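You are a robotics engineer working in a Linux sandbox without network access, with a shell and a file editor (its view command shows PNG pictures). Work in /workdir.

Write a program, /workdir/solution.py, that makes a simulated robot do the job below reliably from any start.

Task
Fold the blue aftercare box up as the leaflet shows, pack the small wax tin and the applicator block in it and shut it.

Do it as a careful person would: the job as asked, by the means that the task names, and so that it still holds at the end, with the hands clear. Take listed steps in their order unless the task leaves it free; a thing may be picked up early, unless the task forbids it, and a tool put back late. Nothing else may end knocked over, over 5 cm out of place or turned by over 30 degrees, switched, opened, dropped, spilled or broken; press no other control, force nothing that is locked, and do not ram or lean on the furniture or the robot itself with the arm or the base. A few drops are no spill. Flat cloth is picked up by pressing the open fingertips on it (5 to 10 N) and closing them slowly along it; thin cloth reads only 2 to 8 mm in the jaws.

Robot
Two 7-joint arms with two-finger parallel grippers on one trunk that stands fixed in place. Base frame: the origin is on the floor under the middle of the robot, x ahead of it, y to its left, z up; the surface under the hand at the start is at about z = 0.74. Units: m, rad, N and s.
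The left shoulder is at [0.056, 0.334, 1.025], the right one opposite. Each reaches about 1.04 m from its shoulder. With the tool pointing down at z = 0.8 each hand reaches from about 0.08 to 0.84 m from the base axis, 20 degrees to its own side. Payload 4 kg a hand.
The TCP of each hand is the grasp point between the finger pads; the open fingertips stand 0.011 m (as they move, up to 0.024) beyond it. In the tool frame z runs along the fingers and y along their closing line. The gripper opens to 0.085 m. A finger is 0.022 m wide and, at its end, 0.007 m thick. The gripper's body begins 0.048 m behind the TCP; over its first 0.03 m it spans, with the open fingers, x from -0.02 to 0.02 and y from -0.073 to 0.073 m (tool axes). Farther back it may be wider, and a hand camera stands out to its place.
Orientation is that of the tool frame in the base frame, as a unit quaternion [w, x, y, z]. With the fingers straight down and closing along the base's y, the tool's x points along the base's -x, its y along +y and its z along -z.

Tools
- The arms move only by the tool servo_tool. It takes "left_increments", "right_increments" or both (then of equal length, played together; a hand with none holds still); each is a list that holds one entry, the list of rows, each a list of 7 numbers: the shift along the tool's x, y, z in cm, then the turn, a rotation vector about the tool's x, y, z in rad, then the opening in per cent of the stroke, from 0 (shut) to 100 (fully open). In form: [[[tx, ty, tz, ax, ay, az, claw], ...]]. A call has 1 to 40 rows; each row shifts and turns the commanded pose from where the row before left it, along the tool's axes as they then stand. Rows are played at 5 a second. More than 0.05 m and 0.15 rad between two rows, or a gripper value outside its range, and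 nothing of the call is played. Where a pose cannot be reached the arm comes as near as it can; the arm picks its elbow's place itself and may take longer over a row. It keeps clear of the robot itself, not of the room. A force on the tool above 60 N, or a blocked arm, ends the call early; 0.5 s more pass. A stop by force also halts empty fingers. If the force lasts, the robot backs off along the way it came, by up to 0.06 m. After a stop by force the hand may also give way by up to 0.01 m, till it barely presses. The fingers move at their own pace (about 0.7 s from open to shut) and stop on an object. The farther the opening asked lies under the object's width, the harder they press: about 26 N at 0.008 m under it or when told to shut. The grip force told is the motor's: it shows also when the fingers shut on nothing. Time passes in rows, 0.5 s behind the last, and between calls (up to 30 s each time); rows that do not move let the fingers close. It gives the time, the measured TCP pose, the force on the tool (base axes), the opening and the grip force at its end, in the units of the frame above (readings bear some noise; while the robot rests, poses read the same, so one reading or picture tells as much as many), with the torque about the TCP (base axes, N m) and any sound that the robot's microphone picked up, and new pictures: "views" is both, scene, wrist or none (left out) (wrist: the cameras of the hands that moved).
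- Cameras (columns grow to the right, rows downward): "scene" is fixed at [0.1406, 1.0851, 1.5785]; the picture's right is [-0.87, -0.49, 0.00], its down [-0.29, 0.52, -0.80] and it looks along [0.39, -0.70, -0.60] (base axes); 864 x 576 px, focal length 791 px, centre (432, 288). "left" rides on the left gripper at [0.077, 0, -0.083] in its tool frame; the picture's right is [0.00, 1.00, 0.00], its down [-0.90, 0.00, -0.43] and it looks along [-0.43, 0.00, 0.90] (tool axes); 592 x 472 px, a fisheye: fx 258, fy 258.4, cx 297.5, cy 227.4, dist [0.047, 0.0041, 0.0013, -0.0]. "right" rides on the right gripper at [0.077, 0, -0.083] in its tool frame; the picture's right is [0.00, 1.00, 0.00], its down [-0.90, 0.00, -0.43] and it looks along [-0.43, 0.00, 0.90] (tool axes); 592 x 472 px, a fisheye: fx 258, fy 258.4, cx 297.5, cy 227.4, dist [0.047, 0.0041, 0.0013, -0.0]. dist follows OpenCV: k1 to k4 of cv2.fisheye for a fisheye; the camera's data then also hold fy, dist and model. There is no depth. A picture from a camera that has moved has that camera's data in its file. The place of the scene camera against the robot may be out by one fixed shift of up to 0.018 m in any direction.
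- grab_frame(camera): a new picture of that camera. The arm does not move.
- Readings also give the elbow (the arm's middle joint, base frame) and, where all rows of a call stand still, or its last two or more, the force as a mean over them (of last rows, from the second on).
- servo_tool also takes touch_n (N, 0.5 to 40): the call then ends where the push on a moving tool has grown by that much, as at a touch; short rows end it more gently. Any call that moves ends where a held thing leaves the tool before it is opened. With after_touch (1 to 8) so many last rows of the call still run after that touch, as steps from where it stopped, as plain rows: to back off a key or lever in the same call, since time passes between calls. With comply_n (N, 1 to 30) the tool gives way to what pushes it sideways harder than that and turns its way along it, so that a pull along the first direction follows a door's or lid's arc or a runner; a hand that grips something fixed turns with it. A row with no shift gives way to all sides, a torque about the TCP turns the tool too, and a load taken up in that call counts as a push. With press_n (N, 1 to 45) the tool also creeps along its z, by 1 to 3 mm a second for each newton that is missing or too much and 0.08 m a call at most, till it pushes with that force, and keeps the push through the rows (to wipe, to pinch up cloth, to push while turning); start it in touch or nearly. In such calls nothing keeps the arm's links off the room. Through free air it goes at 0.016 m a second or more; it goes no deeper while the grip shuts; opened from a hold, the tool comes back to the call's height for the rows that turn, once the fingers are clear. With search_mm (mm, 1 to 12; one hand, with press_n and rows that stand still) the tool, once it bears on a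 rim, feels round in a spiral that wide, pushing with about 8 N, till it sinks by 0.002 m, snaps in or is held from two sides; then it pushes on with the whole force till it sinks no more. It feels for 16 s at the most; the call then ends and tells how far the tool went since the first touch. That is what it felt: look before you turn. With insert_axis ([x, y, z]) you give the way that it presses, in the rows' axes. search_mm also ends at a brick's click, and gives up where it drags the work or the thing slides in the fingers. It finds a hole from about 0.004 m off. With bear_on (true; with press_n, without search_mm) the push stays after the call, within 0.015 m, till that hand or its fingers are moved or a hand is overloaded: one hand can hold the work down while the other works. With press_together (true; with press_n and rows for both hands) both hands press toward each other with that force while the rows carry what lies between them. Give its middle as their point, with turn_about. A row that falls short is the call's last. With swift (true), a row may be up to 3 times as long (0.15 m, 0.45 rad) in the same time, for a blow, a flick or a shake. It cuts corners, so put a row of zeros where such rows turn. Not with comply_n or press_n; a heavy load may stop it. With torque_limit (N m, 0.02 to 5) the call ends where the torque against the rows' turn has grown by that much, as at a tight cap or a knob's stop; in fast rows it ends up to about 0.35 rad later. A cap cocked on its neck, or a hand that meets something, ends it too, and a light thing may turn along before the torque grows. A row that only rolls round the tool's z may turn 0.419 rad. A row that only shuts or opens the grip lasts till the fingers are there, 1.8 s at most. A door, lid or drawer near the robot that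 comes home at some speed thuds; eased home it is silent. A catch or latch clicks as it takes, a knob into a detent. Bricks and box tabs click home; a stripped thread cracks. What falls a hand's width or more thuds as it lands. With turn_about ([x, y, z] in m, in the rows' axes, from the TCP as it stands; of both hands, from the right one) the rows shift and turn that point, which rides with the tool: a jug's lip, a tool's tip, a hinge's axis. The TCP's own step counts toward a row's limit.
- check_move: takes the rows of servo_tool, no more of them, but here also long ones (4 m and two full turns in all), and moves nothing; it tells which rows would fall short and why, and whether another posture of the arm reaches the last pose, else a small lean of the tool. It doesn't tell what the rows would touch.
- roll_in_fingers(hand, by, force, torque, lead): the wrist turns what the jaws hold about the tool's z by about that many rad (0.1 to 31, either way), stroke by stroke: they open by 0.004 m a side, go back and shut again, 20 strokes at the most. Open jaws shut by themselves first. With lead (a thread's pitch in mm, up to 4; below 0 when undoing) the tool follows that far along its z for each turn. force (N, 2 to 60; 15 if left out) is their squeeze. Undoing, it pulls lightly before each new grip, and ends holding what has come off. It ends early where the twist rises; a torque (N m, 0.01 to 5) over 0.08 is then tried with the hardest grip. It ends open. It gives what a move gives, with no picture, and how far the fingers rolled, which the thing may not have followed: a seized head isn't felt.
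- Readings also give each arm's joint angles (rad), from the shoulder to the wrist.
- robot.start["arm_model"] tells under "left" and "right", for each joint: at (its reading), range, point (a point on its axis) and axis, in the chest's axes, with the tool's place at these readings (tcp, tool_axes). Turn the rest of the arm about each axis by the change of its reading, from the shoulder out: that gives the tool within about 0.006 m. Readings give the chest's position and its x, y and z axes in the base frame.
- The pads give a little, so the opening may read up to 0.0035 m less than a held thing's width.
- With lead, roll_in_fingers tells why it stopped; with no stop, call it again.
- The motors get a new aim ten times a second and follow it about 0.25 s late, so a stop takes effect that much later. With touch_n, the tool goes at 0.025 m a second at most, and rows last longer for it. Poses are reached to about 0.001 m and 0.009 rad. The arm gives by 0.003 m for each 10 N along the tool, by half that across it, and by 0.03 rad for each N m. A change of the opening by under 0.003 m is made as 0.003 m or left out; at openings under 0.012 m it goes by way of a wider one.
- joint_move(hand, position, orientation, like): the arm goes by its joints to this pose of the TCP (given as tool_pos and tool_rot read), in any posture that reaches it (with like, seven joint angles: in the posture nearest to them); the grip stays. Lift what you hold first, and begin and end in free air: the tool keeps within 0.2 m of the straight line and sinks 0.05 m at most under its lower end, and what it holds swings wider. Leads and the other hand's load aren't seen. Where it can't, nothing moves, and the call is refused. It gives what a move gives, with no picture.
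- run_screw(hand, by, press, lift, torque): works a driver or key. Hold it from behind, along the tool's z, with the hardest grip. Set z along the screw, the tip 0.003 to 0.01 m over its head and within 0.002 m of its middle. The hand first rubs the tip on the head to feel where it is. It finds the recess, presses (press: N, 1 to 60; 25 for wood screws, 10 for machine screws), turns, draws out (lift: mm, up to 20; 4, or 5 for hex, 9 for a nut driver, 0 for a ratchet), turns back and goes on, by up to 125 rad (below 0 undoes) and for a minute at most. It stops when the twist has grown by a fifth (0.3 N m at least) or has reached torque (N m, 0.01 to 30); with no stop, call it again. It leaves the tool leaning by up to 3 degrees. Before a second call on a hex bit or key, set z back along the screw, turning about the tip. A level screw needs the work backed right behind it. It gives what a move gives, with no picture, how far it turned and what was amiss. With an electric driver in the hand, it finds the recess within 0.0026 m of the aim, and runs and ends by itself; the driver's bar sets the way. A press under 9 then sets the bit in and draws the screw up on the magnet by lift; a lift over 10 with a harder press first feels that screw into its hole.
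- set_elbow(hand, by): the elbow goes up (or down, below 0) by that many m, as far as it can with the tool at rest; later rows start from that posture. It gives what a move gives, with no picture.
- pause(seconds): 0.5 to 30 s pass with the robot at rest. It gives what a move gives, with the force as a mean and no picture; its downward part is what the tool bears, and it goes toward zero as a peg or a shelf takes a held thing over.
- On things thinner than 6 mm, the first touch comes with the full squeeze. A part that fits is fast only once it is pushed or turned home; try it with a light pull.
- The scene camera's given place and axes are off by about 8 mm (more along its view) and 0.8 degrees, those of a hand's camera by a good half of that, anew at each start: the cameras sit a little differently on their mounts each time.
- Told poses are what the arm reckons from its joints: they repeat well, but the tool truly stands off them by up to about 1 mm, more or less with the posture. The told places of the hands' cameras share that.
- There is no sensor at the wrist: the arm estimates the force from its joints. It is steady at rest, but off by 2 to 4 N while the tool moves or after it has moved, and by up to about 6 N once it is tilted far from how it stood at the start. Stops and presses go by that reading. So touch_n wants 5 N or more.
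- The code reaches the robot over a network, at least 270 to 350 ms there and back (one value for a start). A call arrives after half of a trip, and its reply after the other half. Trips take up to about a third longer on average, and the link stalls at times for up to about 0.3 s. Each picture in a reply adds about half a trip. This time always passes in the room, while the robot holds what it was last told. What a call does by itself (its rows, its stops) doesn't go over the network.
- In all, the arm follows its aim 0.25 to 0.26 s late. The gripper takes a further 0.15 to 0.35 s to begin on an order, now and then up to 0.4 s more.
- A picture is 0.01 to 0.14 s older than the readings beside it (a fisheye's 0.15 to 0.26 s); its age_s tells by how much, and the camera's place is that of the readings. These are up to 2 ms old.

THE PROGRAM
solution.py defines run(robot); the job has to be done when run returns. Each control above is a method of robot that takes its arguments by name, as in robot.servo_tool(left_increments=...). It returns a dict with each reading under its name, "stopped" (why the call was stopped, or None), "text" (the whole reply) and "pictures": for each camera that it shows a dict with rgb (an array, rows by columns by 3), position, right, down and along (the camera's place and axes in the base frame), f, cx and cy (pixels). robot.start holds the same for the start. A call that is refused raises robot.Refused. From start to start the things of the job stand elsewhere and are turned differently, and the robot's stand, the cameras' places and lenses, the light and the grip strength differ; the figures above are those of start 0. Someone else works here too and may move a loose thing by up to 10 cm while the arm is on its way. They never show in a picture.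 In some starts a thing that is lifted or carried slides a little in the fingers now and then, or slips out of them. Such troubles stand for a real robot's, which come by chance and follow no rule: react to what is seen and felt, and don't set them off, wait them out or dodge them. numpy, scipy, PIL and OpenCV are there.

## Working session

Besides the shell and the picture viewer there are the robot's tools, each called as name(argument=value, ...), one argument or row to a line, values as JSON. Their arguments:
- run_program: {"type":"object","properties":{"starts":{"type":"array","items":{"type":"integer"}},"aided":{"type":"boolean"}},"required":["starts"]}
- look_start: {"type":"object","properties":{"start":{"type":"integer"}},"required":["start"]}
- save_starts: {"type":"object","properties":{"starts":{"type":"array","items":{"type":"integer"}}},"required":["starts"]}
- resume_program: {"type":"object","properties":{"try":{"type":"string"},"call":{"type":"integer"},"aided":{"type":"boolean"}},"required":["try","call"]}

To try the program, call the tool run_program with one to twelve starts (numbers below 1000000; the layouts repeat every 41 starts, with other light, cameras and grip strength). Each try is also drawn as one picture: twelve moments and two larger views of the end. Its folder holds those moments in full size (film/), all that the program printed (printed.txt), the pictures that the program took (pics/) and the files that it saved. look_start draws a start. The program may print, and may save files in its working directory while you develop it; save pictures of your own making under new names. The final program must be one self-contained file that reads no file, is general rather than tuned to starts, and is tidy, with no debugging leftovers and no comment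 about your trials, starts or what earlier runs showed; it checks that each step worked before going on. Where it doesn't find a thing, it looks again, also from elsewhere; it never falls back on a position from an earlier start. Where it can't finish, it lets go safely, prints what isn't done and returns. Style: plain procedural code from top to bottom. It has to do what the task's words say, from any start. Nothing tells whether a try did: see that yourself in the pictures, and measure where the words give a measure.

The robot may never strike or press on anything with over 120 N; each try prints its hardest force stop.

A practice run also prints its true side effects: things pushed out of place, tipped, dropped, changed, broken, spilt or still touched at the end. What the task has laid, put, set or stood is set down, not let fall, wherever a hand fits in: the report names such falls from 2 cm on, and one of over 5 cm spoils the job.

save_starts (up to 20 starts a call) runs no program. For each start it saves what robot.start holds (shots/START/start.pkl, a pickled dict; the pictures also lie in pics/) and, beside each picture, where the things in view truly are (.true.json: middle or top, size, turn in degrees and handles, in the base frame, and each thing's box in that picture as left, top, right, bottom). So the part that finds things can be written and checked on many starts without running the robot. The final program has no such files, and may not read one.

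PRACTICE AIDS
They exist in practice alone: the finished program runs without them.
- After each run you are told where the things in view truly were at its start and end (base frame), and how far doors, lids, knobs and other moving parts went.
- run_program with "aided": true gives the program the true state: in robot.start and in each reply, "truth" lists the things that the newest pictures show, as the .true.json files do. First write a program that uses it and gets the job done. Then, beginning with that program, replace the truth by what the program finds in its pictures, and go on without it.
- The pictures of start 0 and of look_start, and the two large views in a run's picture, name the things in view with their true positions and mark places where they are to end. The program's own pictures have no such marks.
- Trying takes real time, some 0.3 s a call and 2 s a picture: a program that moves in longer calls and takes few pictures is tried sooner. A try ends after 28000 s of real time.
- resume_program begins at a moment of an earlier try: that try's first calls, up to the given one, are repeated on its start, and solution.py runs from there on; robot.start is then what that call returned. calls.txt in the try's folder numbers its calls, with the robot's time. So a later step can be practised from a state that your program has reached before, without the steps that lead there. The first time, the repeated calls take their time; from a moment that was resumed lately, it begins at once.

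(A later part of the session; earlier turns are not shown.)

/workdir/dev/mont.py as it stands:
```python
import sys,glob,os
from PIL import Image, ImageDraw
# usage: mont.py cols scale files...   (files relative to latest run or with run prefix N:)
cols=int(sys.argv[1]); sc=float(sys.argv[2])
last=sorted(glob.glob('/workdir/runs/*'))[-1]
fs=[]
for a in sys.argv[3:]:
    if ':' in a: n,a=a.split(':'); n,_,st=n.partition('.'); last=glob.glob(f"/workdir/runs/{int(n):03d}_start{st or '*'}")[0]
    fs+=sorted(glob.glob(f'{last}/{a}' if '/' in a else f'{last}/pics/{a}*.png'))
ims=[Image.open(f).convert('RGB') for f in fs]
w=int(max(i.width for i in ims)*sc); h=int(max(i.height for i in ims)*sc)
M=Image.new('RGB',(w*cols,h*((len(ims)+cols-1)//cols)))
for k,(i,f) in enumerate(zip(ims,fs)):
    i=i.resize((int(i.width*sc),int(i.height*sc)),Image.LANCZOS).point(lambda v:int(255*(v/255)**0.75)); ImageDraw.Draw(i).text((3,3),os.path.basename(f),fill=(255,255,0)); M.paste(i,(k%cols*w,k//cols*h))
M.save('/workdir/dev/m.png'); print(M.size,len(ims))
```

```bash
cd /workdir; cat src/f_fold.py src/g_pack.py
```

```text
# ---------------------------------------------------------------- folding the tray

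WALLS = [('side', s) for s in SIDES]
WINGS = [('wing', s) for s in SIDES]


def view_from(hand, height, pose):
    """Pictures from a pose over the box; an arm that arrives there twisted is unwound first."""
    views = watch(hand, above(hand, height), pose)
    if not is_twisted(hand):
        return views
    rise(hand)
    unwind(hand)
    return watch(hand, pose)


def overlook(hand):
    return view_from(hand, 100, at((0, end_of(hand) * 90, 140), outward(hand, 8), 0))


def put_back():
    """If the open box has strayed from where both arms reach it, draw it back by its near side."""
    if room.workplace is None or box.angle.get('lid', 0) > 45:
        return
    spot, yaw = room.workplace
    if np.linalg.norm(spot - box.origin[:2]) < 25 and abs(wrap(yaw - heading(box.axes[:, 0]))) < 6:
        return
    clear_hands()
    if box.angle.get(WALLS[0], 0) < 70:
        return slide_box(spot, yaw)
    stand_aside(B)
    inspect(overlook(F), *WALLS)
    go(F, at((-78, -10, 120), outward(F), 36), at((-78, -10, 22), outward(F), 36), *jaws(0), step=20)
    if not holds(F):
        raise Trouble('the side of the box did not come into the fingers')
    box.origin, box.axes = vec(*spot, TABLE), rz(yaw) @ mirror()
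    go(F, at((-78, -10, 22), outward(F), 0), STAY, step=8)
    go(F, *jaws(36), above(F, 140), step=15)


def lift_edge(hand, rot, spot, edge, inward, length, angle, push=14, squeeze=19):
    """Press a finger's pad against a cut edge that lies on the table and swing the panel up."""
    def pad(inset, height):
        return at((*(edge + inset * inward), height), rot, 40, spot)

    dig = (box.axes @ (*inward, 0))[0] * push / 8  # pushing away from the robot drives the tip down
    holding = aimed(arms.holder)
    go(hand, pad(-9, 65), pad(-9, 10), STAY, pad(-9, 3), pad(-9, -3), STAY, STAY, step=25)
    table = np.clip(yielded(hand)[2] - 3, -1, 2.5)
    for level in (table + 0.5, table - 0.7):
        play({hand: [pad(-9, level), pad(-4, level), pad(-2, level), pad(0.5, level), pad(push, level + dig), STAY],
              arms.holder: [STAY] * 7 + [(holding - (push - 8) * vec(*inward, 0), None, None)]}, step=3)
        give = min(-yielded(hand)[:2] @ inward + 1.5, push + 5)
        if give > 3.5:
            break
        play({hand: [pad(push, 9), pad(-9, 9), pad(-9, level - 1)], arms.holder: [(holding, None, None)]}, step=6)
    else:
        raise Trouble('the finger slid over the edge')
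    arc = []
    for a in (1, 2, 3, 4, *np.linspace(6, angle, 15)):
        radius = length - min(give, squeeze) * (1 - max(0, a - 30) / 80)
        arc.append(pad(push - give + length - radius * cos(a) + min(3, a / 10),
                       level + dig + min(a / 3, 4) - max(0, a - 20) / 10 + radius * sin(a)))
    play({hand: [*arc, STAY], arms.holder: [STAY] * 15 + [(holding, None, None)]}, step=12)


def lift_side(s):
    rot, spot = outward(B, 18, 9 * s), (11, 20 * s, 0)
    go(B, at((s * 135, 45, 90), rot, 40, spot))
    lift_edge(B, rot, spot, vec(s * 127.5, 15), vec(-s, 0), 51, 78)
    go(B, at((s * 137, 15, 52), rot, 40, spot), step=12)


def bend_side(s):
    """Card springs back by about half, so a crease that is to stand upright is bent nearly double."""
    rot, spot = outward(B, 20, 12 * s), (11, -7 * s, 0)

    def push(a):
        return at((s * (76.5 + 37 * cos(a) + 1.5 * sin(a)), 50, 1.5 + 37 * sin(a) - 1.5 * cos(a)), rot, 0, spot)

    go(B, at((s * 135, 50, 75), rot, 0, spot), STAY, at((s * 135, 50, 8), rot, 0, spot), step=25)
    go(B, *map(push, np.linspace(15, 163 + 3 * s, 17)), *dwell(11), *map(push, range(150, 64, -12)), step=12)


def fold_sides():
    inspect(overlook(B), *WALLS)
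    hold_floor(F, -5, 35, 28)
    for _ in range(8):
        inspect(overlook(B), *WALLS)
        low = [s for s in SIDES if box.angle['side', s] < 80]
        if not low:
            return let_go(F, 40)
        (lift_side if box.angle['side', low[0]] < 20 else bend_side)(low[0])
    raise Trouble('a side does not stand')


def fold_ear(hand, s):
    e, side = end_of(hand), box.angle['side', s]

    def push(a, height=14):
        normal = vec(s * cos(a), e * sin(a))
        point = vec(s * (76.5 + 13 * cos(side)), e * 78.2) + 45 * vec(-s * sin(a), e * cos(a))
        point += normal * (1.5 + abs(normal) @ (8, 11))
        return at((*point, height), outward(hand, 14, -s * np.clip((a - 95) / 3, 0, 20)), 0)

    first = box.angle['ear', s, e] - 25 - 0.8 * max(0, 85 - side)
    go(hand, above(hand, 100), push(first, 75), push(first), step=25)
    go(hand, *map(push, np.linspace(first, 163, 18)), *dwell(7), *map(push, np.linspace(150, 62, 8)),
       push(62, 75), step=14)
    box.angle['ear', s, e] = 88


def fold_ears(hand):
    holder = F if hand == B else B
    ears = [('ear', s, end_of(hand)) for s in SIDES]
    inspect(overlook(hand), *WALLS, *ears)
    hold_floor(holder, end_of(holder) * 38, 30, 22)
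    for _ in range(3):
        inspect(overlook(hand), *WALLS, *ears)
        loose = [ear for ear in ears if box.angle[ear] < 78]
        if not loose:
            return
        for ear in loose:
            fold_ear(hand, ear[1])
    raise Trouble('an ear does not stay folded in')


def fold_back_ears():
    fold_ears(B)
    let_go(F, 90)


def fold_front_ears():
    fold_ears(F)


def raise_front():
    """Stand the end panel up, take it, and swing the front wall up with it."""
    if arms.holder != B:
        inspect(overlook(F), 'front', 'inner')
        hold_floor(B, 38, 30, 22)
    if box.angle.get('front', 0) > 25:
        return
    rot, spot = rx(9) @ ACROSS, (0, 20, 0)

    def carry(a, gap=0):
        return at((0, -81.5 - 54.4 * cos(a), 29 + 53 * sin(a)), rot, gap)

    go(F, at((0, -196, 110), outward(F, 8), 40), at((0, -196, 80), rot, 40, spot))
    lift_edge(F, rot, spot, vec(0, -188), vec(0, 1), 51, 84)
    go(F, at((0, -139, 29), rot, 40, spot), at((0, -139, 29), rot, 20, (0, 10, 0)), carry(0), *jaws(0), step=8)
    if opening(F) < 1.5:
        raise Trouble('the end panel did not come up')
    go(F, *map(carry, range(5, 91, 5)), *dwell(4))
    if opening(F) < 1.5:
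        raise Trouble('the end panel slipped out of the fingers')
    go(F, *map(carry, (80, 70, 60)))
    go(F, *jaws(30), at((0, -109, 115), rot, 30), step=15)
    box.angle.update(front=50, inner=22)


def roll_over():
    """F rolls the end panel over the ears till it holds the doubled front wall."""
    def roll(front, fold):
        """A fingertip curls up if it is shoved along the card, so it keeps to one spot of the panel."""
        point = vec(33, -81.6, 1.5) + rx(-front) @ (vec(0, -57, 0) + rx(-fold) @ (0, -41, 0))
        gap = 4 + 41 * sin(max(fold, 90))
        return at(point, rx(np.interp(fold, (45, 90, 165), (25, 14, 0))) @ ACROSS, gap, (0, -gap / 2, 0))

    def outer_finger(y, z, lean, gap):
        return at((33, y, z), rx(lean) @ ACROSS, gap, (0, gap / 2, 0))

    rest = np.clip(box.angle.get('top', 0) + box.angle['inner'], 20, 90)
    if rest < 60:
        go(F, above(F, 130), at((33, -180, 130), rx(25) @ ACROSS, 45), roll(25, rest), step=25)
        lift = [roll(front, rest) for front in range(30, 91, 10)]
    else:
        go(F, above(F, 130), outer_finger(-150, 110, 30, 80), outer_finger(-145, 28, 30, 80), step=25)
        lift = [outer_finger(*pose) for pose in np.linspace((-85, 38, 30, 80), (-87, 42, 45, 47), 10)]
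    go(F, *lift, *[roll(90, a) for a in np.arange(rest, 105, 8)],
       *[roll(90, a) for a in (110, 120, 128, 135) for _ in range(3)], at((33, -69, 12), ACROSS, 33), STAY, step=7)
    for _ in range(4):
        go(F, at((33, -73, 11), ACROSS, 24), at((33, -78.4, 11), ACROSS, 9), *jaws(0), STAY, step=3)
        if opening(F) < 13:
            break
        go(F, at((33, opening(F) / 2 - 84, 11), ACROSS, opening(F) + 6), *dwell(1), step=3)
    if not 7 < opening(F) < 13:
        raise Trouble('the end panel did not roll over')


def press_tabs():
    """B presses across the top of the doubled wall while F eases its grip, so that the tabs find their slots."""
    def finger(y, z, gap=0):
        return at((-59, y, z), rz(-25) @ outward(B, 0, -21), gap, (0, -7, 0))

    let_go(B, 90)
    go(B, finger(38, 90))
    arms.clicks = 0
    for push in (42, 46, 50, 54):
        go(B, finger(-77, 80), finger(-77, 62))
        bear(B, push)
        for gap in (14, 0, 14, 0):
            if arms.clicks < 2:
                go(F, *jaws(gap))
        let_go(B, 100)
        if arms.clicks >= 2:
            break
    go(B, finger(38, 90), finger(120, 170, 40))
    go(F, *jaws(30), above(F, 110), step=15)
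    if arms.clicks < 2:
        raise Trouble('the tabs did not click home')


def lock_front():
    if arms.holder != B:
        inspect(overlook(F), *WALLS, 'front', 'inner')
        hold_floor(B, 38, 30, 22)
    try:
        roll_over()
        box.angle.update({'front': 90, 'top': 80, 'inner': 98, **dict.fromkeys(WALLS, 88)})
        press_tabs()
    except Trouble:
        box.angle.update(front=50, top=30, inner=68)
        raise
    box.angle.update({'front': 90, 'top': 92, 'inner': 88, **dict.fromkeys(WALLS, 90),
                      ('ear', -1, -1): 90, ('ear', 1, -1): 90})


# ---------------------------------------------------------------- folding the lid

RESTING = (31, 14)  # about where the back wall and the lid stay by themselves once raised


def lid_grip(back, lid, gap=0, along=138):
    """B on the middle of the lid's end, its fingers along the lid."""
    return at(on_lid(back, lid, 0, along, 0), rx(back + lid - 90) @ ACROSS, gap)


def swing_lid(start, end):
    return [lid_grip(*angles) for angles in np.linspace(start, end, 12)]


def hold_tray(*creases):
    """F holds the tray down and B looks at the lid."""
    def look():
        inspect(view_from(B, 250, at((-70, 190, 230), ACROSS, 85)), *creases)

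    if arms.holder != F:
        look()
        hold_floor(F, -32, 25, 22)
    look()


def raise_back():
    hold_tray('back', 'lid')
    if box.angle['back'] + box.angle['lid'] < 6:
        rot, spot = rx(-9) @ ACROSS, (0, -20, 0)
        lift_edge(B, rot, spot, vec(0, 327.5), vec(0, -1), 195, 45, push=9, squeeze=4.5)
        go(B, *[at(on_lid(0, a, 0, along, 0), rot, 40, spot) for a, along in ((35, 194), (28, 220))], step=12)
    rot = rx(-45) @ ACROSS

    def under(lid, along, gap):
        return at(on_lid(0, lid, 0, along, -2), rot, gap, (0, -gap / 2, 0))

    go(B, under(25, 235, 85), under(3.5, 215, 85), under(3.5, 183, 85), under(15, 182, 85), under(25, 175, 60),
       under(35, 160, 40), under(45, 138, 30), under(45, 138, 15), lid_grip(0, 45), *jaws(0), step=15)
    if opening(B) < 1.5:
        raise Trouble('the lid did not come into the fingers')
    go(B, *swing_lid((0, 45), (88, 2)), *dwell(1), *swing_lid((88, 2), RESTING))
    if opening(B) < 1.5:
        raise Trouble('the lid slipped out of the fingers')
    go(B, *jaws(60), lid_grip(*RESTING, 60, 230))
    box.angle['back'], box.angle['lid'] = RESTING


def see_lid(*creases):
    """The angles of the back wall and the lid; if these have sunk too low to be taken, they are raised."""
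    hold_tray('back', 'lid', *creases)
    if box.angle['back'] + box.angle['lid'] < 28:
        raise_back()
        hold_tray('back', 'lid', *creases)
    return box.angle['back'], box.angle['lid']


def break_wing(s, back, lid):
    """B takes a wing from its end and rolls it about its crease."""
    def roll(a, gap=0, along=108):
        point = on_lid(back, lid, s * (72 + 26 * cos(a)), along, 26 * sin(a))
        return at(point, rx(back + lid - 90) @ rz(-s * a) @ ACROSS, gap)

    go(B, roll(0, 70, 235), roll(0, 70), *jaws(0), STAY)
    if opening(B) < 1.5:
        raise Trouble('a wing did not come into the fingers')
    go(B, *map(roll, range(7, 113, 7)), STAY, *map(roll, range(104, 55, -8)))
    go(B, *jaws(20), roll(56, 20, 235))
    box.angle['wing', s] = 56


def bend_wing(s, back, lid):
    """F presses a wing over against the lid that B holds."""
    def touch(x, off, tilt=8):
        return at(on_lid(back, lid, s * x, 112, off), rx(back + lid) @ ry(s * tilt) @ outward(F, -12), 0,
                  (-11, 7 * s, 0))

    def push(a):
        radius = 28 + max(0, a - 130) / 8
        return touch(72 + radius * cos(a) + 1.5 * sin(a), radius * sin(a) - 1.5 * cos(a))

    go(F, touch(110, 65, 4), touch(110, 18))
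    go(F, *map(push, np.linspace(40, 174, 18)), *dwell(8), *map(push, range(160, 69, -15)), touch(92, 70, 0),
       step=12)
    box.angle['wing', s] = 90


def fold_wings():
    rest, upright = see_lid(*WINGS), (73, 17)
    for s in SIDES:
        if box.angle['wing', s] < 40:
            break_wing(s, rest[0] + 2, rest[1] + 2)
            rest = see_lid(*WINGS)
    go(B, lid_grip(*rest, 75, 235), lid_grip(*rest, 75), *jaws(0), STAY)
    if opening(B) < 1.5:
        raise Trouble('the lid did not come into the fingers')
    go(B, *swing_lid(rest, upright), STAY)
    let_go(F, 95)
    go(F, at((0, -60, 130), outward(F, 40), 0), at((0, -10, 160), outward(F, 78), 0))
    for s in SIDES:
        if box.angle['wing', s] < 85:
            bend_wing(s, *upright)
    go(F, at((0, -40, 140), outward(F, 60), 0))
    go(B, *swing_lid(upright, RESTING))
    go(B, *jaws(50), lid_grip(*RESTING, 50, 235))
    box.angle['back'], box.angle['lid'] = RESTING
    hold_tray('back', 'lid', *WINGS)
    if min(box.angle[wing] for wing in WINGS) < 85:
        raise Trouble('a wing does not stay folded')


def fold_flap():
    """Fold the flap only a little past square: its spring is what will keep the lid shut."""
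    if arms.holder != F:
        see_lid('flap')

    def grip(back, lid, flap, gap=0, out=13):
        point = on_lid(back, lid, 0, 153, 0) + rx(back + lid + flap) @ (0, out, 0)
        return at(point, rx(back + lid + flap - 90) @ ACROSS, gap)

    start = [box.angle.get(name, 0) for name in ('back', 'lid', 'flap')]
    folded, raised, rest = (12, 18, 100), (52, 14, 55), (*RESTING, 55)
    go(B, grip(*start, 70, 80), grip(*start, 70), *jaws(0), STAY)
    if opening(B) < 1.5:
        raise Trouble('the flap did not come into the fingers')
    go(B, *[grip(*a) for a in np.linspace(start, folded, 15)], STAY, STAY,
       *[grip(*a) for a in np.linspace(folded, raised, 8)], *[grip(*a) for a in np.linspace(raised, rest, 5)])
    go(B, *jaws(30), grip(*rest, 30, 70))
    box.angle['flap'] = 55
    hold_tray('back', 'lid', 'flap')
    if box.angle['flap'] < 35:
        raise Trouble('the flap does not stay folded')
    clear_hands()


# ---------------------------------------------------------------- packing

def is_packed(name, place, yaw):
    """Whether the thing lies where the flap, the wings and the fingers all get past it."""
    x, y, _ = abs(to_box((*place, TABLE)) - PACKED_AT[name])
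    return x < 18 and y < 8 and (name == 'tin' or abs(wrap(yaw - heading(box.axes[:, 0]), 180)) < 20)


def look_at_box():
    play({hand: [above(hand, 230)] for hand in (F, B)})
    paths = {F: [at((0, -110, 215), outward(F, 10), 70), at((0, -110, 150), outward(F, 10), 70), STAY, STAY],
             B: [at((-70, 150, 230), ACROSS, 85), STAY, STAY]}
    inspect(views_of(play(paths, views='wrist')), 'back', 'lid')


def pack(name):
    look_at_box()
    hand, place, yaw = hover_over(name)
    if is_packed(name, place, yaw):
        return
    hand = take(name, hand, place, yaw)
    taken_from = measured(hand)[0]
    rot = ACROSS if name == 'block' else outward(hand) @ rz(180)
    try:
        for _ in range(3):
            inspect(carry(hand, name, PACKED_AT[name], rot))
            if np.linalg.norm((aimed(hand) - PACKED_AT[name])[:2]) < 4:
                break
        seen = set_down(hand, name)
    except Trouble:
        if holds(hand):
            carry(hand, name, to_box(taken_from))
        raise
    if not is_packed(name, *seen):
        raise Trouble(f'the {name} does not lie well in the box')


def pack_tin():
    pack('tin')


def pack_block():
    pack('block')


# ---------------------------------------------------------------- shutting

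def straddle(lid):
    """B's rear finger stays behind the back wall while its front finger pushes the lid to this angle."""
    rear = vec(0, 81.5, 40)
    front = min((on_lid(90, lid, 0, along, -1.5) for along in np.arange(60, 100, 0.25)),
                key=lambda point: abs(np.linalg.norm(point - rear) - 86))
    return at(rear, rx(-heading((rear[1] - front[1], front[2] - rear[2]))) @ ACROSS, 85, (0, -42.5, 0))


def tuck_flap(bend):
    """F bends the flap in and leads it behind the front wall while B lowers the lid; tell if it went in."""
    def fingertips(y, z):
        return at((0, y, z), outward(F, 42), 0, HEEL)

    def tuck(lid, flap):
        crease = on_lid(90, lid, 0, 153, 0)
        return fingertips(*(crease + rx(90 + lid + flap) @ (0, min(28, crease[2] - 69), -1.5))[1:])

    go(F, fingertips(-130, 155), fingertips(-84, 152), STAY)
    go(F, fingertips(-84, 124), *[tuck(60, flap) for flap in (75, 86, 96, 106)], STAY, step=6)
    lids = np.linspace(60, 79, 12)
    flaps = np.interp(lids, (60, 69, 74, 79), (106, bend, bend, 100))
    play({B: list(map(straddle, lids)), F: list(map(tuck, lids, flaps))})
    view, = watch(F, fingertips(-100, 72), fingertips(-125, 120), at((-70, -85, 160), ACROSS, 0))
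    outside = to_base([[(x, -94, 62) for x in range(-40, 41, 10)]])
    return np.median(sample(view.blue, project(view, outside))) < 0.1


def shut():
    def stop(y, z):
        return at((0, y, z), outward(F, 42), 70, HEEL)

    def behind(y, z, lean):
        return at((0, y, z), rx(-lean) @ ACROSS, 85, (0, -42.5, 0))

    look_at_box()
    go(F, stop(-105, 80), stop(-95, 45), stop(-86, 45), step=20)
    go(B, behind(365, 200, 40), behind(365, 15, 50), STAY)
    go(B, behind(230, 15, 55), behind(150, 18, 60), behind(108, 20, 64), behind(94, 28, 62), straddle(60), STAY, step=12)
    go(F, stop(-125, 55))
    for bend in (112, 120, 128):
        if tuck_flap(bend):
            break
        go(B, *map(straddle, range(76, 59, -4)))
    else:
        raise Trouble('the flap did not go in behind the front wall')
    go(B, *map(straddle, range(80, 92)), STAY)
    go(F, at((0, -90, 130), outward(F, 20), 0, TOE))
    go(F, *[at((0, -55, z), outward(F, 20), 0, TOE) for z in (75, 60, 56, 53, 52)], *dwell(10), step=12)
    go(B, (aimed(B) + (0, 12, 10), None, None), (aimed(B) + (0, 20, 50), None, None), step=6)
    let_go(F, 110)
    box.angle.update(back=89, lid=92, flap=88)
    look_at_box()
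    if box.angle['lid'] < 80:
        raise Trouble('the lid does not stay down')


STEPS = (('set the blank out', set_out), ('fold up the sides', fold_sides),
         ('fold in the back ears', fold_back_ears), ('fold in the front ears', fold_front_ears),
         ('raise the front wall', raise_front), ('roll the front wall over and lock it', lock_front),
         ('raise the back wall', raise_back), ('fold the wings', fold_wings), ('fold the flap', fold_flap),
         ('pack the tin', pack_tin), ('pack the block', pack_block), ('shut the lid', shut))


def run(robot):
    arms.robot, arms.reading = robot, robot.start
    arms.aim = {hand: (*measured(hand), min(85, opening(hand))) for hand in SHOULDER}
    for number, (task, step) in enumerate(STEPS):
        for _ in range(TRIES):
            try:
                put_back()
                step()
                break
            except Trouble as trouble:
                print(f'Trying to {task}: {trouble}')
                clear_hands()
        else:
            print('Not done:', '; '.join(name for name, _ in STEPS[number:]))
            return
    print('The box is folded, packed and shut.')
```

```bash
cd /workdir; cat src/d_room.py src/e_setout.py
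```

```text
# ---------------------------------------------------------------- the table and the loose things

CELL = 4
MAP_CORNER = vec(60, -760)
MAP = np.stack(np.meshgrid(np.arange(290), np.arange(440), indexing='ij'), -1) * CELL + MAP_CORNER
SIZE = {'tin': (56, 56), 'block': (80, 50)}
RADIUS = {'tin': 28, 'block': 46}
PACKED_AT = {'tin': vec(0, -31, 0), 'block': vec(0, 40, 0)}
GRIPPER_ROW = 310  # below this row a hand's camera sees mostly its own gripper
OUTLINE = np.vstack([EDGE_POINT[EDGE_CUT][::4, :2], *[(x, y) for x in (-55, 0, 55) for y in range(-130, 290, 50)]])


def from_above(view, image, grid, height):
    return sample(image, project(view, np.dstack([grid, np.full(grid.shape[:2], TABLE + height)])))


def disc(cells):
    return cv2.getStructuringElement(cv2.MORPH_ELLIPSE, (cells, cells))


def footprint(origin, axes, shape, corner):
    """The cells of a map that the flat blank covers."""
    mask = np.zeros(shape, np.uint8)
    for panel in PANELS.values():
        cells = (origin[:2] + np.array(panel[3]) @ axes[:2, :2].T - corner) / CELL
        cv2.fillConvexPoly(mask, np.round(cells[:, ::-1]).astype(np.int32), 1)
    return mask


def on_map(field, points):
    cells = np.clip(np.round((points - MAP_CORNER) / CELL).astype(int), 0, np.array(field.shape) - 1)
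    return field[cells[..., 0], cells[..., 1]]


def depth_in(mask):
    """The distance to the border of a region, negative outside it."""
    mask = mask.astype(np.uint8)
    return CELL * (cv2.distanceTransform(mask, cv2.DIST_L2, 5).clip(0, 999)
                   - cv2.distanceTransform(1 - mask, cv2.DIST_L2, 5).clip(0, 999))


def find_blank(views):
    """Search the whole table for the flat blank, and true the hands' cameras on it."""
    blue = np.array([from_above(view, view.blue, MAP, 3) for view in views])
    votes = np.clip((blue > 0.2).sum(0) - (blue < -0.08).sum(0), -1, 1).astype(np.float32)
    guesses = []
    for yaw in range(0, 360, 4):
        shape = footprint(vec(0, 0), rz(yaw), (191, 191), vec(-95, -95) * CELL)
        score = cv2.filter2D(votes, -1, 2.0 * shape - cv2.dilate(shape, disc(13)), borderType=cv2.BORDER_CONSTANT)
        guesses.append((score.max() / shape.sum(), yaw, *MAP.reshape(-1, 2)[score.argmax()]))
    best = max(guesses)
    opposite = max(guess for guess in guesses if abs(wrap(guess[1] - best[1])) > 150)
    near = [view for view in views if view.name != 'scene']
    for score, yaw, x, y in (best, opposite):
        box.origin, box.axes = vec(x, y, TABLE), rz(yaw) @ np.diag([1 if cos(yaw) > 0 else -1, 1, 1])
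        if score > 0.6 and fit(near, cameras=tuple(SHOULDER), widths=(20, 12, 8, 5, 3)):
            return True
    return False


def find_thing(views, name, grid=MAP):
    """The place and heading of the tin or the block, or None: where most pictures agree, as the nearest shows it."""
    cell = grid[1, 0, 0] - grid[0, 0, 0]
    length, width = SIZE[name]
    sightings = {}
    for number, view in enumerate(views):
        red, green, blue = np.moveaxis(from_above(view, view.rgb, grid, 17) + 8, -1, 0)
        if name == 'tin':
            masks = [(green > 1.15 * red) & (green > share * blue) & (blue > 0.78 * green) for share in (0.78, 0.86)]
        else:
            shade = green / np.percentile(view.rgb[::4, ::4].max(2), 85)
            masks = [(abs(np.log(blue / red) - 0.04) < 0.32) & (shade > low) & (shade < high)
                     for low in (0, 0.1, 0.16, 0.24) for high in (0.42, 0.55, 0.72)]
        yellow = (green > 2 * blue) & (red > green)
        masks = [cv2.morphologyEx(mask.astype(np.uint8), cv2.MORPH_OPEN, disc(3 if cell > 2 else 9)) for mask in masks]
        for contour in [c for mask in masks for c in cv2.findContours(mask, cv2.RETR_LIST, cv2.CHAIN_APPROX_NONE)[0]]:
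            border = grid[contour[:, 0, 1], contour[:, 0, 0]].astype(np.float32)
            middle, (a, b), yaw = cv2.minAreaRect(border)
            fill = cv2.contourArea(cv2.convexHull(border)) / max(a * b, 1)
            error = max(abs(max(a, b) + cell - length), abs(min(a, b) + cell - width))
            distance = np.linalg.norm(view.place - (*middle, TABLE))
            slant = np.linalg.norm(view.place[:2] - middle) / (view.place[2] - TABLE)
            if error > 7 + max(distance / 70, 14 * slant) or abs(fill - (0.79 if name == 'tin' else 0.95)) > 0.12:
                continue
            if view.name != 'scene' and not 35 < project(view, vec(*middle, TABLE + 17))[1] < GRIPPER_ROW:
                continue
            if room.inside is not None and on_map(room.inside, vec(*middle)) < -30:
                continue
            apart = np.linalg.norm(grid - middle, axis=2)
            if name == 'block' and grid is MAP and yellow[apart < 70].sum() * cell ** 2 < 60:
                continue
            if name == 'tin' and red[apart < 15].max() < np.median(red[apart < 25]) + 25:
                continue
            sighting = distance + 20 * error, *middle, yaw if a > b else yaw + 90
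            sightings[number] = min(sighting, sightings.get(number, sighting))
    if not sightings:
        return None
    doubt, x, y, yaw = np.array(list(sightings.values())).T
    best = (doubt - 1000 * (np.hypot(x - x[:, None], y - y[:, None]) < 45).sum(1)).argmin()
    best = np.where(np.hypot(x - x[best], y - y[best]) < 45, doubt, np.inf).argmin()
    room.things[name] = vec(x[best], y[best])
    return room.things[name], yaw[best]


def map_table(views):
    """Find the table's border, and what stands on it besides the blank and the two things."""
    blank = footprint(box.origin, box.axes, MAP.shape[:2], MAP_CORNER)
    ring = abs(depth_in(blank) + 35) < 15
    votes = np.zeros(MAP.shape[:2])
    for view in views:
        red, green, blue = np.moveaxis(np.log(cv2.blur(from_above(view, view.rgb, MAP, 0), (3, 3)) + 4), -1, 0)
        warmth = red - blue
        warm = (warmth > 0.15) & (red > 3.7)
        if (ring & warm).sum() < 100:
            continue
        redness = red - green - 0.35 * warmth
        bright = warm & (warmth > 0.55 * np.median(warmth[ring & warm]))
        wood = abs(redness - np.median(redness[ring & warm])) < 0.06
        votes += bright * np.where(wood, 1, -0.7) * (0.6 if view.name == 'scene' else 1)
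    known = depth_in(blank) > -14
    for name, place in room.things.items():
        known |= np.linalg.norm(MAP - place, axis=2) < RADIUS[name] + 18
    top = cv2.morphologyEx(((votes > 0) | known).astype(np.uint8), cv2.MORPH_OPEN, disc(17))
    labels = cv2.connectedComponents(top)[1]
    table = np.zeros_like(top)
    wood = top * (votes > 0) * (labels == on_map(labels, box.origin[:2]))
    cv2.fillConvexPoly(table, cv2.convexHull(cv2.findNonZero(cv2.morphologyEx(wood, cv2.MORPH_OPEN, disc(7)))), 1)
    room.inside = depth_in(table)
    taken = (room.inside > 25) & (votes <= 0) & ~known
    room.clear = -depth_in(cv2.morphologyEx(taken.astype(np.uint8), cv2.MORPH_OPEN, disc(7)))


# The outermost places of the wrists, the room that the hands sweep, where the fingertips press
# on the card and where they come down beside it while the box is folded, all in the box frame.
FRONT_WRISTS = vec((33, -75, 350), (-5, -116, 420), (100, -175, 340), (82, -125, 305), (163, -246, 221),
                   (-163, -246, 221), (-140, -296, 221))
BACK_WRISTS = vec((208, 118, 325), (211, 151, 384), (98, 530, 420), (0, 82, 525), (0, 620, 280),
                  (-170, -24, 344), (0, 50, 375), (-97, 430, 335), (-211, 151, 317))
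SWEPT = vec(*[(x, y) for x in (-150, 0, 120, 240) for y in range(-40, 161, 50)],
            *[(x, y) for x in (-120, 0, 100, 190) for y in (-150, -100, 210, 260, 310)],
            *[(x, y) for x in (-60, 20, 95) for y in (-270, -210, 360, 410, 450)])
PRESSED = vec((-15, 50), (0, -50), (-59, -77))
LANDINGS = vec(*[(s * x, y) for s in SIDES for x in (150, 190) for y in (10, 55)],
               (0, -210), (0, -240), (0, 350), (0, 375))


def choose_workplace():
    """Where both arms reach all of the blank with room to work; also the way there as outlines."""
    best = None
    spots = MAP[70:160:2, 130:320:2].reshape(-1, 1, 2)
    start_yaw = heading(box.axes[:, 0])
    for yaw in [*range(-24, 25, 4), np.clip(start_yaw, -24, 24)]:
        def placed(points, share=1.0):
            axes = rz((yaw - start_yaw) * share) @ box.axes
            return box.origin[:2] + (spots - box.origin[:2]) * share + points[:, :2] @ axes[:2, :2].T

        def lack(room_left):
            return np.maximum(-room_left, 0).max(1)

        moved = np.linalg.norm(spots[:, 0] - box.origin[:2], axis=1) + 2 * abs(yaw - start_yaw)
        cost = 0.1 * moved + 0.8 * abs(yaw)
        for hand, wrists in ((F, FRONT_WRISTS), (B, BACK_WRISTS)):
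            reach = np.hypot(np.linalg.norm(placed(wrists) - SHOULDER[hand][:2], axis=2),
                             wrists[:, 2] + TABLE - SHOULDER[hand][2])
            spare = np.minimum(WRIST_REACH - reach, reach - WRIST_NEAREST)
            cost += 40 * lack(spare) + 0.7 * lack(spare - 30)
        cost += 1.5 * lack(WRIST_REACH - 20 - np.linalg.norm(placed(PACKED_AT['block'][None]) - SHOULDER[F][:2], axis=2))
        cost += 20 * lack(on_map(room.inside, placed(PRESSED)) - 15)
        cost += 1.5 * lack(on_map(room.inside, placed(vec(*PANELS['floor'][3]))) - 15)
        cost += 0.7 * lack(on_map(room.inside, placed(vec((0, -195), (0, 335)))) - 15)
        clear = on_map(room.clear, placed(SWEPT))
        cost += 10 * lack(clear - 10) + 0.5 * lack(clear - 40)
        way = np.concatenate([placed(OUTLINE, share) for share in (0.3, 0.65, 1)] + [placed(LANDINGS)], 1)
        cost += 5 * lack(on_map(room.clear, way) - 5)
        for name, place in room.things.items():
            overlap = lack(np.linalg.norm(way - place, axis=2) - RADIUS[name] - 10)
            cost += 30 * (overlap > 0) + 0.3 * overlap
        i = cost.argmin()
        if best is None or cost[i] < best[0]:
            best = cost[i], spots[i, 0], yaw, way[i]
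    return best[1:]


# ---------------------------------------------------------------- handling the tin and the block

def surveys():
    """Pictures of the table from one pair of viewpoints after another, and last from under the lid."""
    for left, right in (((470, 275), (500, -55)), ((430, 600), (460, 150)), ((470, 80), (450, -420))):
        paths = {hand: [above(hand, 280), base_pose(*place, 280, spin, 85), STAY]
                 for hand, place, spin in (('left', left, 90), ('right', right, -90))}
        yield views_of(play(paths, views='both'))
    place = to_base((0, 200, 0))[:2]
    if under_lid(place):
        stand_aside(F)
        yield watch(B, ducking(B, place, 205, short=True))


def under_lid(place):
    x, y, _ = to_box((*place, TABLE))
    return box.angle.get('back', 0) > 10 and abs(x) < 105 and 100 < y < 300


def in_tray(place):
    return box.angle.get('front', 0) > 80 and abs(to_box((*place, TABLE))).max() < 78


def reach_to(hand, place):
    return np.linalg.norm(place - SHOULDER[hand][:2], axis=-1)


def hand_for(place):
    """The hand with the easier way to a place; the other one makes room."""
    hand, other = (B, F) if under_lid(place) else sorted((F, B), key=lambda key: max(640, reach_to(key, place)))
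    stand_aside(other)
    return hand


def reaching(hand, place, height, short=False):
    """Shut fingers over a place, or so far short that they do not hide it; the farther, the more they lean."""
    arm = rz(heading(place - SHOULDER[hand][:2]))
    lean = np.interp(reach_to(hand, place), (400, 560, 730, 890), (8, 25, 25, 55))
    shortfall = 95 + height * sin(lean - 30) + max(0, reach_to(hand, place) - 1000)
    point = vec(*place, TABLE + height) - arm[:, 0] * short * shortfall
    return at(to_box(point), box.axes.T @ arm @ ry(-lean) @ ACROSS @ mirror(), 0, HEEL)


def ducking(hand, place, height, short=False):
    """The same for a place under the lid: the fingers come in flat from behind."""
    behind = 1.2 * max(0, height - 20) + 40 * short
    return at(to_box((*place, TABLE + height)) + (0, behind, 0), rx(-50 * end_of(hand)) @ ACROSS, 0, (0, -7, 0))


def approach_to(place):
    return ducking if under_lid(place) else reaching


def around(place):
    return np.stack(np.meshgrid(*[np.arange(-170, 171)] * 2, indexing='ij'), -1) + place


def hover_over(name):
    """Go to a loose thing and see it from above; if it is gone, search the table for it."""
    elsewhere = surveys()
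    for _ in range(6):
        place = room.things[name]
        hand = hand_for(place)
        views = watch(hand, above(hand, 230), approach_to(place)(hand, place, 205, short=True))
        seen = find_thing(views, name, around(place))
        if seen and np.linalg.norm(seen[0] - place) < 50 and (hand == B or not under_lid(seen[0])):
            return hand, *seen
        if not seen and not any(find_thing(views, name) for views in elsewhere):
            break
    raise Trouble(f'the {name} was not found')


def confirm(views, name):
    """See a thing once more, from close by, just before touching it."""
    place = room.things[name]
    seen = find_thing(views, name, around(place))
    if not seen or np.linalg.norm(seen[0] - place) > 25:
        raise Trouble(f'the {name} is no longer where it was')
    return seen


def card_points():
    """Points along the edges of the box as it is folded now, in the base frame."""
    rots, shifts = panel_places(box.origin, box.axes, box.angle)
    return np.einsum('nij,nj->ni', rots[EDGE_PANEL], EDGE_POINT) + shifts[EDGE_PANEL]


def card_gap(places, lowest=0, highest=999):
    """How far places lie from those edges of the box that are between two heights."""
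    card = card_points() - (0, 0, TABLE)
    return cKDTree(card[(card[:, 2] > lowest) & (card[:, 2] < highest), :2]).query(places)[0]


def other_gap(places, name):
    other = next(key for key in SIZE if key != name)
    return np.linalg.norm(places - room.things[other], axis=-1) - RADIUS[other]


def free_spot(name, hand, reserved=None):
    """The nearest place where the thing is easy to take: off reserved places, or else with a clear way to it."""
    start, radius = room.things[name], RADIUS[name]
    spots = MAP[::2, ::2][(room.inside > 55)[::2, ::2]]

    def gaps(places):
        return np.array([card_gap(places, 0, 45), on_map(room.clear, places), other_gap(places, name)]) - radius

    reach = reach_to(hand, spots)
    margins = [650 - reach, reach - 420, on_map(room.clear, spots) - 125, card_gap(spots, 62) - 125,
               *(gaps(spots) - 45)]
    if reserved is not None:
        margins += [3 * (cKDTree(reserved).query(spots)[0] - radius - 30)]
    else:
        for share in np.linspace(0.1, 0.9, 9):
            margins += [*3 * (gaps(start + (spots - start) * share) - np.minimum(gaps(start[None]) - 4, 10))]
    cost = np.linalg.norm(spots - start, axis=1) - 20 * np.minimum(margins, 0).sum(0)
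    return spots[cost.argmin()]


def slide_thing(hand, name, goal):
    """Slide a loose thing with a fingertip on its top."""
    over = approach_to(room.things[name])
    place, _ = confirm(watch(hand, over(hand, room.things[name], 85, short=True)), name)
    go(hand, over(hand, place, 70), over(hand, place, 30))
    if not go(hand, over(hand, place, 6), step=4, touch_n=5)['stopped']:
        raise Trouble(f'the {name} is no longer where it was')
    top = 6 + (aimed(hand) - over(hand, place, 6)[0])[2]
    level = top - 1 - 5 * softness_of(hand)
    end = goal + 5 * (goal - place) / (1 + np.linalg.norm(goal - place))
    go(hand, *[over(hand, point, level) for point in np.linspace(place, end, 8)], STAY,
       over(hand, end, top + 10), over(hand, end, 70), step=10)
    room.things[name] = goal


def best_grip(name, hand, place, yaw):
    """The room to spare for the fingers and the camera, and the upright grip that has most of it."""
    half = SIZE[name][1] / 2
    choices = []
    for spin in np.arange(0, 360, 15 if name == 'tin' else 180) + yaw:
        rot = rz(spin) @ DOWN
        fingers = place + np.outer((-half - 22, -half - 8, half + 8, half + 22), rot[:2, 1])
        body = place + vec((100, 0), (50, 0), (0, 0), (-65, 0), (0, 75), (0, -75)) @ rot[:2, :2].T
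        spare = min(*card_gap(fingers, 8) - 13, *card_gap(body, 62) - 20, *on_map(room.clear, body),
                    *other_gap(fingers[1:3], name) - 10, 25)
        twist = abs(wrap(spin - MIDDLE_SPIN[hand]))
        choices.append((spare - 0.02 * twist - 5 * max(0, twist - 135), spare, spin))
    _, spare, spin = max(choices)
    return spare, base_pose(*place, 0, spin, 0)[1]


def take(name, hand, place, yaw):
    """Grip a thing from above, first sliding it to where that can be done; tell with which hand."""
    for _ in range(4):
        spare, rot = best_grip(name, hand, place, yaw)
        if spare > 0 and reach_to(hand, place) < 685 and not under_lid(place):
            break
        slide_thing(hand, name, to_base(PACKED_AT[name])[:2] if in_tray(place) else free_spot(name, hand))
        hand, place, yaw = hover_over(name)
    else:
        raise Trouble(f'the {name} does not lie free to be taken')
    width = SIZE[name][1]
    place, yaw = confirm(watch(hand, at(to_box((*place, TABLE + 200)), rot, 85),
                               at(to_box((*place, TABLE + 115)), rot, 85)), name)
    rot = best_grip(name, hand, place, yaw)[1] if name == 'block' else rot
    gap = width + (10 if in_tray(place) else 22)
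    place, _ = confirm(watch(hand, *[at(to_box((*place, TABLE + z)), rot, gap) for z in (75, 62, 50, 38)]), name)
    x, y, _ = to_box((*place, TABLE))
    if go(hand, at((x, y, 30), rot, gap), (at((x, y, 5 + 3 * in_tray(place)), rot, width)[0], rot, gap),
          step=5, touch_n=10)['stopped']:
        raise Trouble(f'the fingers did not get down round the {name}')
    go(hand, *jaws(width - 12))
    if not holds(hand) or opening(hand) > width + 5:
        go(hand, *jaws(gap))
        raise Trouble(f'the {name} did not come into the fingers')
    return hand


def carry(hand, name, goal, rot=None):
    """Take the load to above a place of the box frame, low over the table and rising only over the card."""
    card = to_box(card_points())
    now = box.axes.T @ arms.aim[hand][1] @ mirror()
    rot = now if rot is None else rot
    spins = [lean_and_spin(hand, box.axes @ each @ mirror())[1] * mirror()[1, 1] for each in (now, rot)]
    path = []
    for t in np.linspace(0, 1, 16):
        point = aimed(hand)[:2] * (1 - t) + goal[:2] * t
        apart = np.maximum(np.linalg.norm(card[:, :2] - point, axis=1) - 70, 0)
        path.append((vec(*point, max(45, (card[:, 2] + 45 - 1.5 * apart).max())),
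                     rz((spins[0] - spins[1]) * (1 - t)) @ rot, None))
    try:
        return views_of(go(hand, *path, STAY, STAY, step=25, carrying=True, views='wrist'))
    finally:
        room.things[name] = measured(hand)[0][:2]


def set_down(hand, name):
    """Lower the load till it stands, let go of it and look at it."""
    go(hand, (vec(*aimed(hand)[:2], 21), None, None), step=5, touch_n=8, carrying=True)
    if aimed(hand)[2] > 42:
        raise Trouble(f'the {name} did not go down to its place')
    go(hand, *jaws(SIZE[name][1] + 8), above(hand, 100), step=12)
    return confirm(watch(hand, above(hand, 130), (None, None, 85)), name)


# ---------------------------------------------------------------- setting out

def slide_box(spot, yaw):
    """Slide and turn the blank with the fingertips of both hands."""
    grips = {F: vec(0, -105, 0), B: vec(0, 175, 0)}

    def over(hand, height, share=0.0):
        place = (box.origin + rz(swing * share) @ box.axes @ grips[hand])[:2] + way * share
        return reaching(hand, place, height)

    def look_from(height):
        paths = {hand: [above(hand, height), over(hand, height), STAY, STAY] for hand in grips}
        return views_of(play(paths, views='wrist'))

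    way, swing = vec(0, 0), 0
    for attempt in range(4):
        inspect(look_from(190), cameras=tuple(grips))
        way, swing = spot - box.origin[:2], wrap(yaw - heading(box.axes[:, 0]))
        length = np.linalg.norm(way) + 2.5 * abs(swing)
        if np.linalg.norm(way) < 10 + 5 * attempt and abs(swing) < 3 + attempt:
            return
        if not fit(look_from(45)):
            raise Trouble('the blank is no longer where it was')
        play({hand: [over(hand, 7)] for hand in grips}, step=15)
        shares = np.linspace(0, 1.03 + 6 / length, int(length / 8) + 3)
        paths = {hand: [over(hand, 7, share) for share in shares] for hand in grips}
        travel = {hand: np.linalg.norm(path[-1][0] - path[0][0]) for hand, path in paths.items()}
        for hand, path in paths.items():
            bear(hand, 7 + 13 * (travel[hand] / max(travel.values())) ** 2)  # the blank pivots under the lighter hand
            paths[hand] = [(point + aimed(hand) - path[0][0], rot, gap) for point, rot, gap in path]
        play(paths)
        for hand in grips:
            let_go(hand, 60)
        box.origin, box.axes = vec(*spot, TABLE), rz(swing) @ box.axes
    raise Trouble('the blank does not follow the fingers')


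def find_all():
    """Find the blank, the tin and the block, and map the table round them."""
    global F, B
    views = [] if room.things else views_of(arms.robot.start)
    for more in surveys():
        views += more
        if find_blank(views) and all(find_thing(views, name) for name in SIZE):
            F, B = ('right', 'left') if np.linalg.det(box.axes) > 0 else ('left', 'right')
            return map_table(views)
    raise Trouble('the blank, the tin and the block were not all found')


def set_out():
    """Slide the blank to where both arms reach it, clearing its way first, and true the cameras on it."""
    for hand in SHOULDER:
        unwind(hand)
    for _ in range(4):
        find_all()
        spot, yaw, way = choose_workplace()
        in_the_way = [name for name, place in room.things.items()
                      if np.linalg.norm(way - place, axis=1).min() < RADIUS[name] + 10]
        if not in_the_way:
            break
        name = max(in_the_way, key=lambda key: np.linalg.norm(room.things[key] - box.origin[:2]))
        hand = take(name, *hover_over(name))
        carry(hand, name, to_box((*free_spot(name, hand, way), TABLE)))
        set_down(hand, name)
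    else:
        raise Trouble('there is no room for the blank')
    slide_box(spot, yaw)

    views = []
    for front, back in (
            (at((0, -80, 170), outward(B), 85), at((0, 220, 170), outward(F), 85)),
            (at((-75, -55, 110), ACROSS, 85), at((-75, 175, 110), ACROSS, 85)),
            (at((0, -30, 90), outward(F, 20), 0), at((0, 130, 150), outward(B, 10), 0))):
        views += views_of(play({F: [above(F, 170), front, STAY, STAY], B: [above(B, 170), back, STAY, STAY]},
                               views='wrist'))
    if not find_blank(views):
        raise Trouble('the blank did not lie still')
    room.workplace = spot, yaw
```

```bash
cd /workdir; ls runs/095_start138 runs/095_start138/film runs/095_start138/pics | head -120; head -c 2500 runs/095_start138/printed.txt
```

```text
runs/095_start138:
calls.txt
dev.log
film
film.png
find_005.pkl
find_006.pkl
find_007.pkl
find_013.pkl
insp_015.pkl
insp_025.pkl
insp_035.pkl
insp_039.pkl
insp_043.pkl
insp_049.pkl
insp_055.pkl
insp_061.pkl
insp_073.pkl
insp_077.pkl
insp_083.pkl
insp_089.pkl
insp_095.pkl
insp_101.pkl
insp_107.pkl
insp_113.pkl
insp_119.pkl
insp_132.pkl
insp_136.pkl
insp_142.pkl
insp_148.pkl
insp_154.pkl
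insp_160.pkl
insp_166.pkl
insp_172.pkl
insp_178.pkl
insp_191.pkl
insp_195.pkl
insp_204.pkl
insp_210.pkl
insp_216.pkl
insp_222.pkl
insp_228.pkl
insp_234.pkl
insp_240.pkl
insp_252.pkl
insp_256.pkl
insp_262.pkl
insp_268.pkl
insp_274.pkl
insp_280.pkl
insp_286.pkl
insp_292.pkl
insp_298.pkl
pics
printed.txt
solution.py
state_000_set_out.pkl
state_038_fold_sides.pkl
state_072_fold_sides.pkl
state_131_fold_sides.pkl
state_190_fold_sides.pkl
state_251_fold_sides.pkl
wrists.txt

runs/095_start138/film:
00_0s.png
01_37s.png
02_75s.png
03_97s.png
04_151s.png
05_220s.png
06_308s.png
07_431s.png
08_606s.png
09_708s.png
10_833s.png
11_944s.png

runs/095_start138/pics:
000_left.json
000_left.png
000_right.json
000_right.png
000_scene.json
000_scene.png
004_left.json
004_left.png
004_right.json
004_right.png
004_scene.json
004_scene.png
007_right.json
007_right.png
008_right.json
008_right.png
010_right.json
010_right.png
014_right.json
014_right.png
019_right.json
019_right.png
020_left.json
020_left.png
020_right.json
020_right.png
020_scene.json
020_scene.png
021_left.json
021_left.png
021_right.json
021_right.png
023_left.json
023_left.png
023_right.json
023_right.png
035_left.json
035_left.png
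035_right.json
035_right.png
037_left.json
Trying to fold up the sides: stopped in row 9 (right hand): the force on the tool passed its limit at 60 N (the readings are from after the stop); the commanded pose is now the measured one
Trying to fold up the sides: a side does not stand
Trying to fold up the sides: a side does not stand
Trying to fold up the sides: stopped in row 9 (right hand): the force on the tool passed its limit at 60 N (the readings are from after the stop); the commanded pose is now the measured one
Trying to fold up the sides: a side does not stand
Not done: fold up the sides; fold in the back ears; fold in the front ears; raise the front wall; roll the front wall over and lock it; raise the back wall; fold the wings; fold the flap; pack the tin; pack the block; shut the lid
```

```bash
cd /workdir; ls runs/095_start138/pics | tr '\n' ' '; python3 - <<'E'
from PIL import Image
import glob
fs=['runs/095_start138/film/04_151s.png','runs/095_start138/film/05_220s.png']
ims=[Image.open(f) for f in fs]
print([i.size for i in ims])
E
python3 dev/mont.py 2 1 95.138:039_left 95.138:049_left 95.138:037_right 95.138:020_scene
```

```text
000_left.json 000_left.png 000_right.json 000_right.png 000_scene.json 000_scene.png 004_left.json 004_left.png 004_right.json 004_right.png 004_scene.json 004_scene.png 007_right.json 007_right.png 008_right.json 008_right.png 010_right.json 010_right.png 014_right.json 014_right.png 019_right.json 019_right.png 020_left.json 020_left.png 020_right.json 020_right.png 020_scene.json 020_scene.png 021_left.json 021_left.png 021_right.json 021_right.png 023_left.json 023_left.png 023_right.json 023_right.png 035_left.json 035_left.png 035_right.json 035_right.png 037_left.json 037_left.png 037_right.json 037_right.png 049_left.json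 049_left.png 049_right.json 049_right.png 050_left.json 050_left.png 050_right.json 050_right.png 052_left.json 052_left.png 052_right.json 052_right.png 053_left.json 053_left.png 053_right.json 053_right.png 055_left.json 055_left.png 060_left.json 060_left.png 060_right.json 060_right.png 068_left.json 068_left.png 068_right.json 068_right.png 076_left.json 076_left.png 076_right.json 076_right.png 084_left.json 084_left.png 084_right.json 084_right.png 098_left.json 098_left.png 103_left.json 103_left.png 103_right.json 103_right.png 110_left.json 110_left.png 110_right.json 110_right.png 118_left.json 118_left.png 118_right.json 118_right.png 125_left.json 125_left.png 125_right.json 125_right.png 132_left.json 132_left.png 132_right.json 132_right.png 139_left.json 139_left.png 139_right.json 139_right.png 146_left.json 146_left.png 146_right.json 146_right.png 153_left.json 153_left.png 153_right.json 153_right.png 168_left.json 168_left.png 172_left.json 172_left.png 172_right.json 172_right.png 179_left.json 179_left.png 179_right.json 179_right.png 186_left.json 186_left.png 186_right.json 186_right.png 193_left.json 193_left.png 193_right.json 193_right.png 199_left.json 199_left.png 199_right.json 199_right.png 206_left.json 206_left.png 206_right.json 206_right.png 213_left.json 213_left.png 213_right.json 213_right.png 219_left.json 219_left.png 219_right.json 219_right.png 233_left.json 233_left.png 238_left.json 238_left.png 238_right.json 238_right.png 244_left.json 244_left.png 244_right.json 244_right.png 248_left.json 248_left.png 248_right.json 248_right.png 255_left.json 255_left.png 255_right.json 255_right.png 261_left.json 261_left.png 261_right.json 261_right.png 268_left.json 268_left.png 268_right.json 268_right.png 274_left.json 274_left.png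 274_right.json 274_right.png 281_left.json 281_left.png 281_right.json 281_right.png 287_left.json 287_left.png 287_right.json 287_right.png 300_left.json 300_left.png 304_left.json 304_left.png 304_right.json 304_right.png 311_left.json 311_left.png 311_right.json 311_right.png 317_left.json 317_left.png 317_right.json 317_right.png 324_left.json 324_left.png 324_right.json 324_right.png 330_left.json 330_left.png 330_right.json 330_right.png 336_left.json 336_left.png 336_right.json 336_right.png 343_left.json 343_left.png 343_right.json 343_right.png 349_left.json 349_left.png 349_right.json 349_right.png [(640, 400), (640, 400)]
(1728, 1152) 3
```

```bash
cd /workdir; python3 dev/mont.py 2 1 95.138:060_left 95.138:068_left 95.138:068_right 95.138:053_right
```

```text
(1184, 944) 4
```

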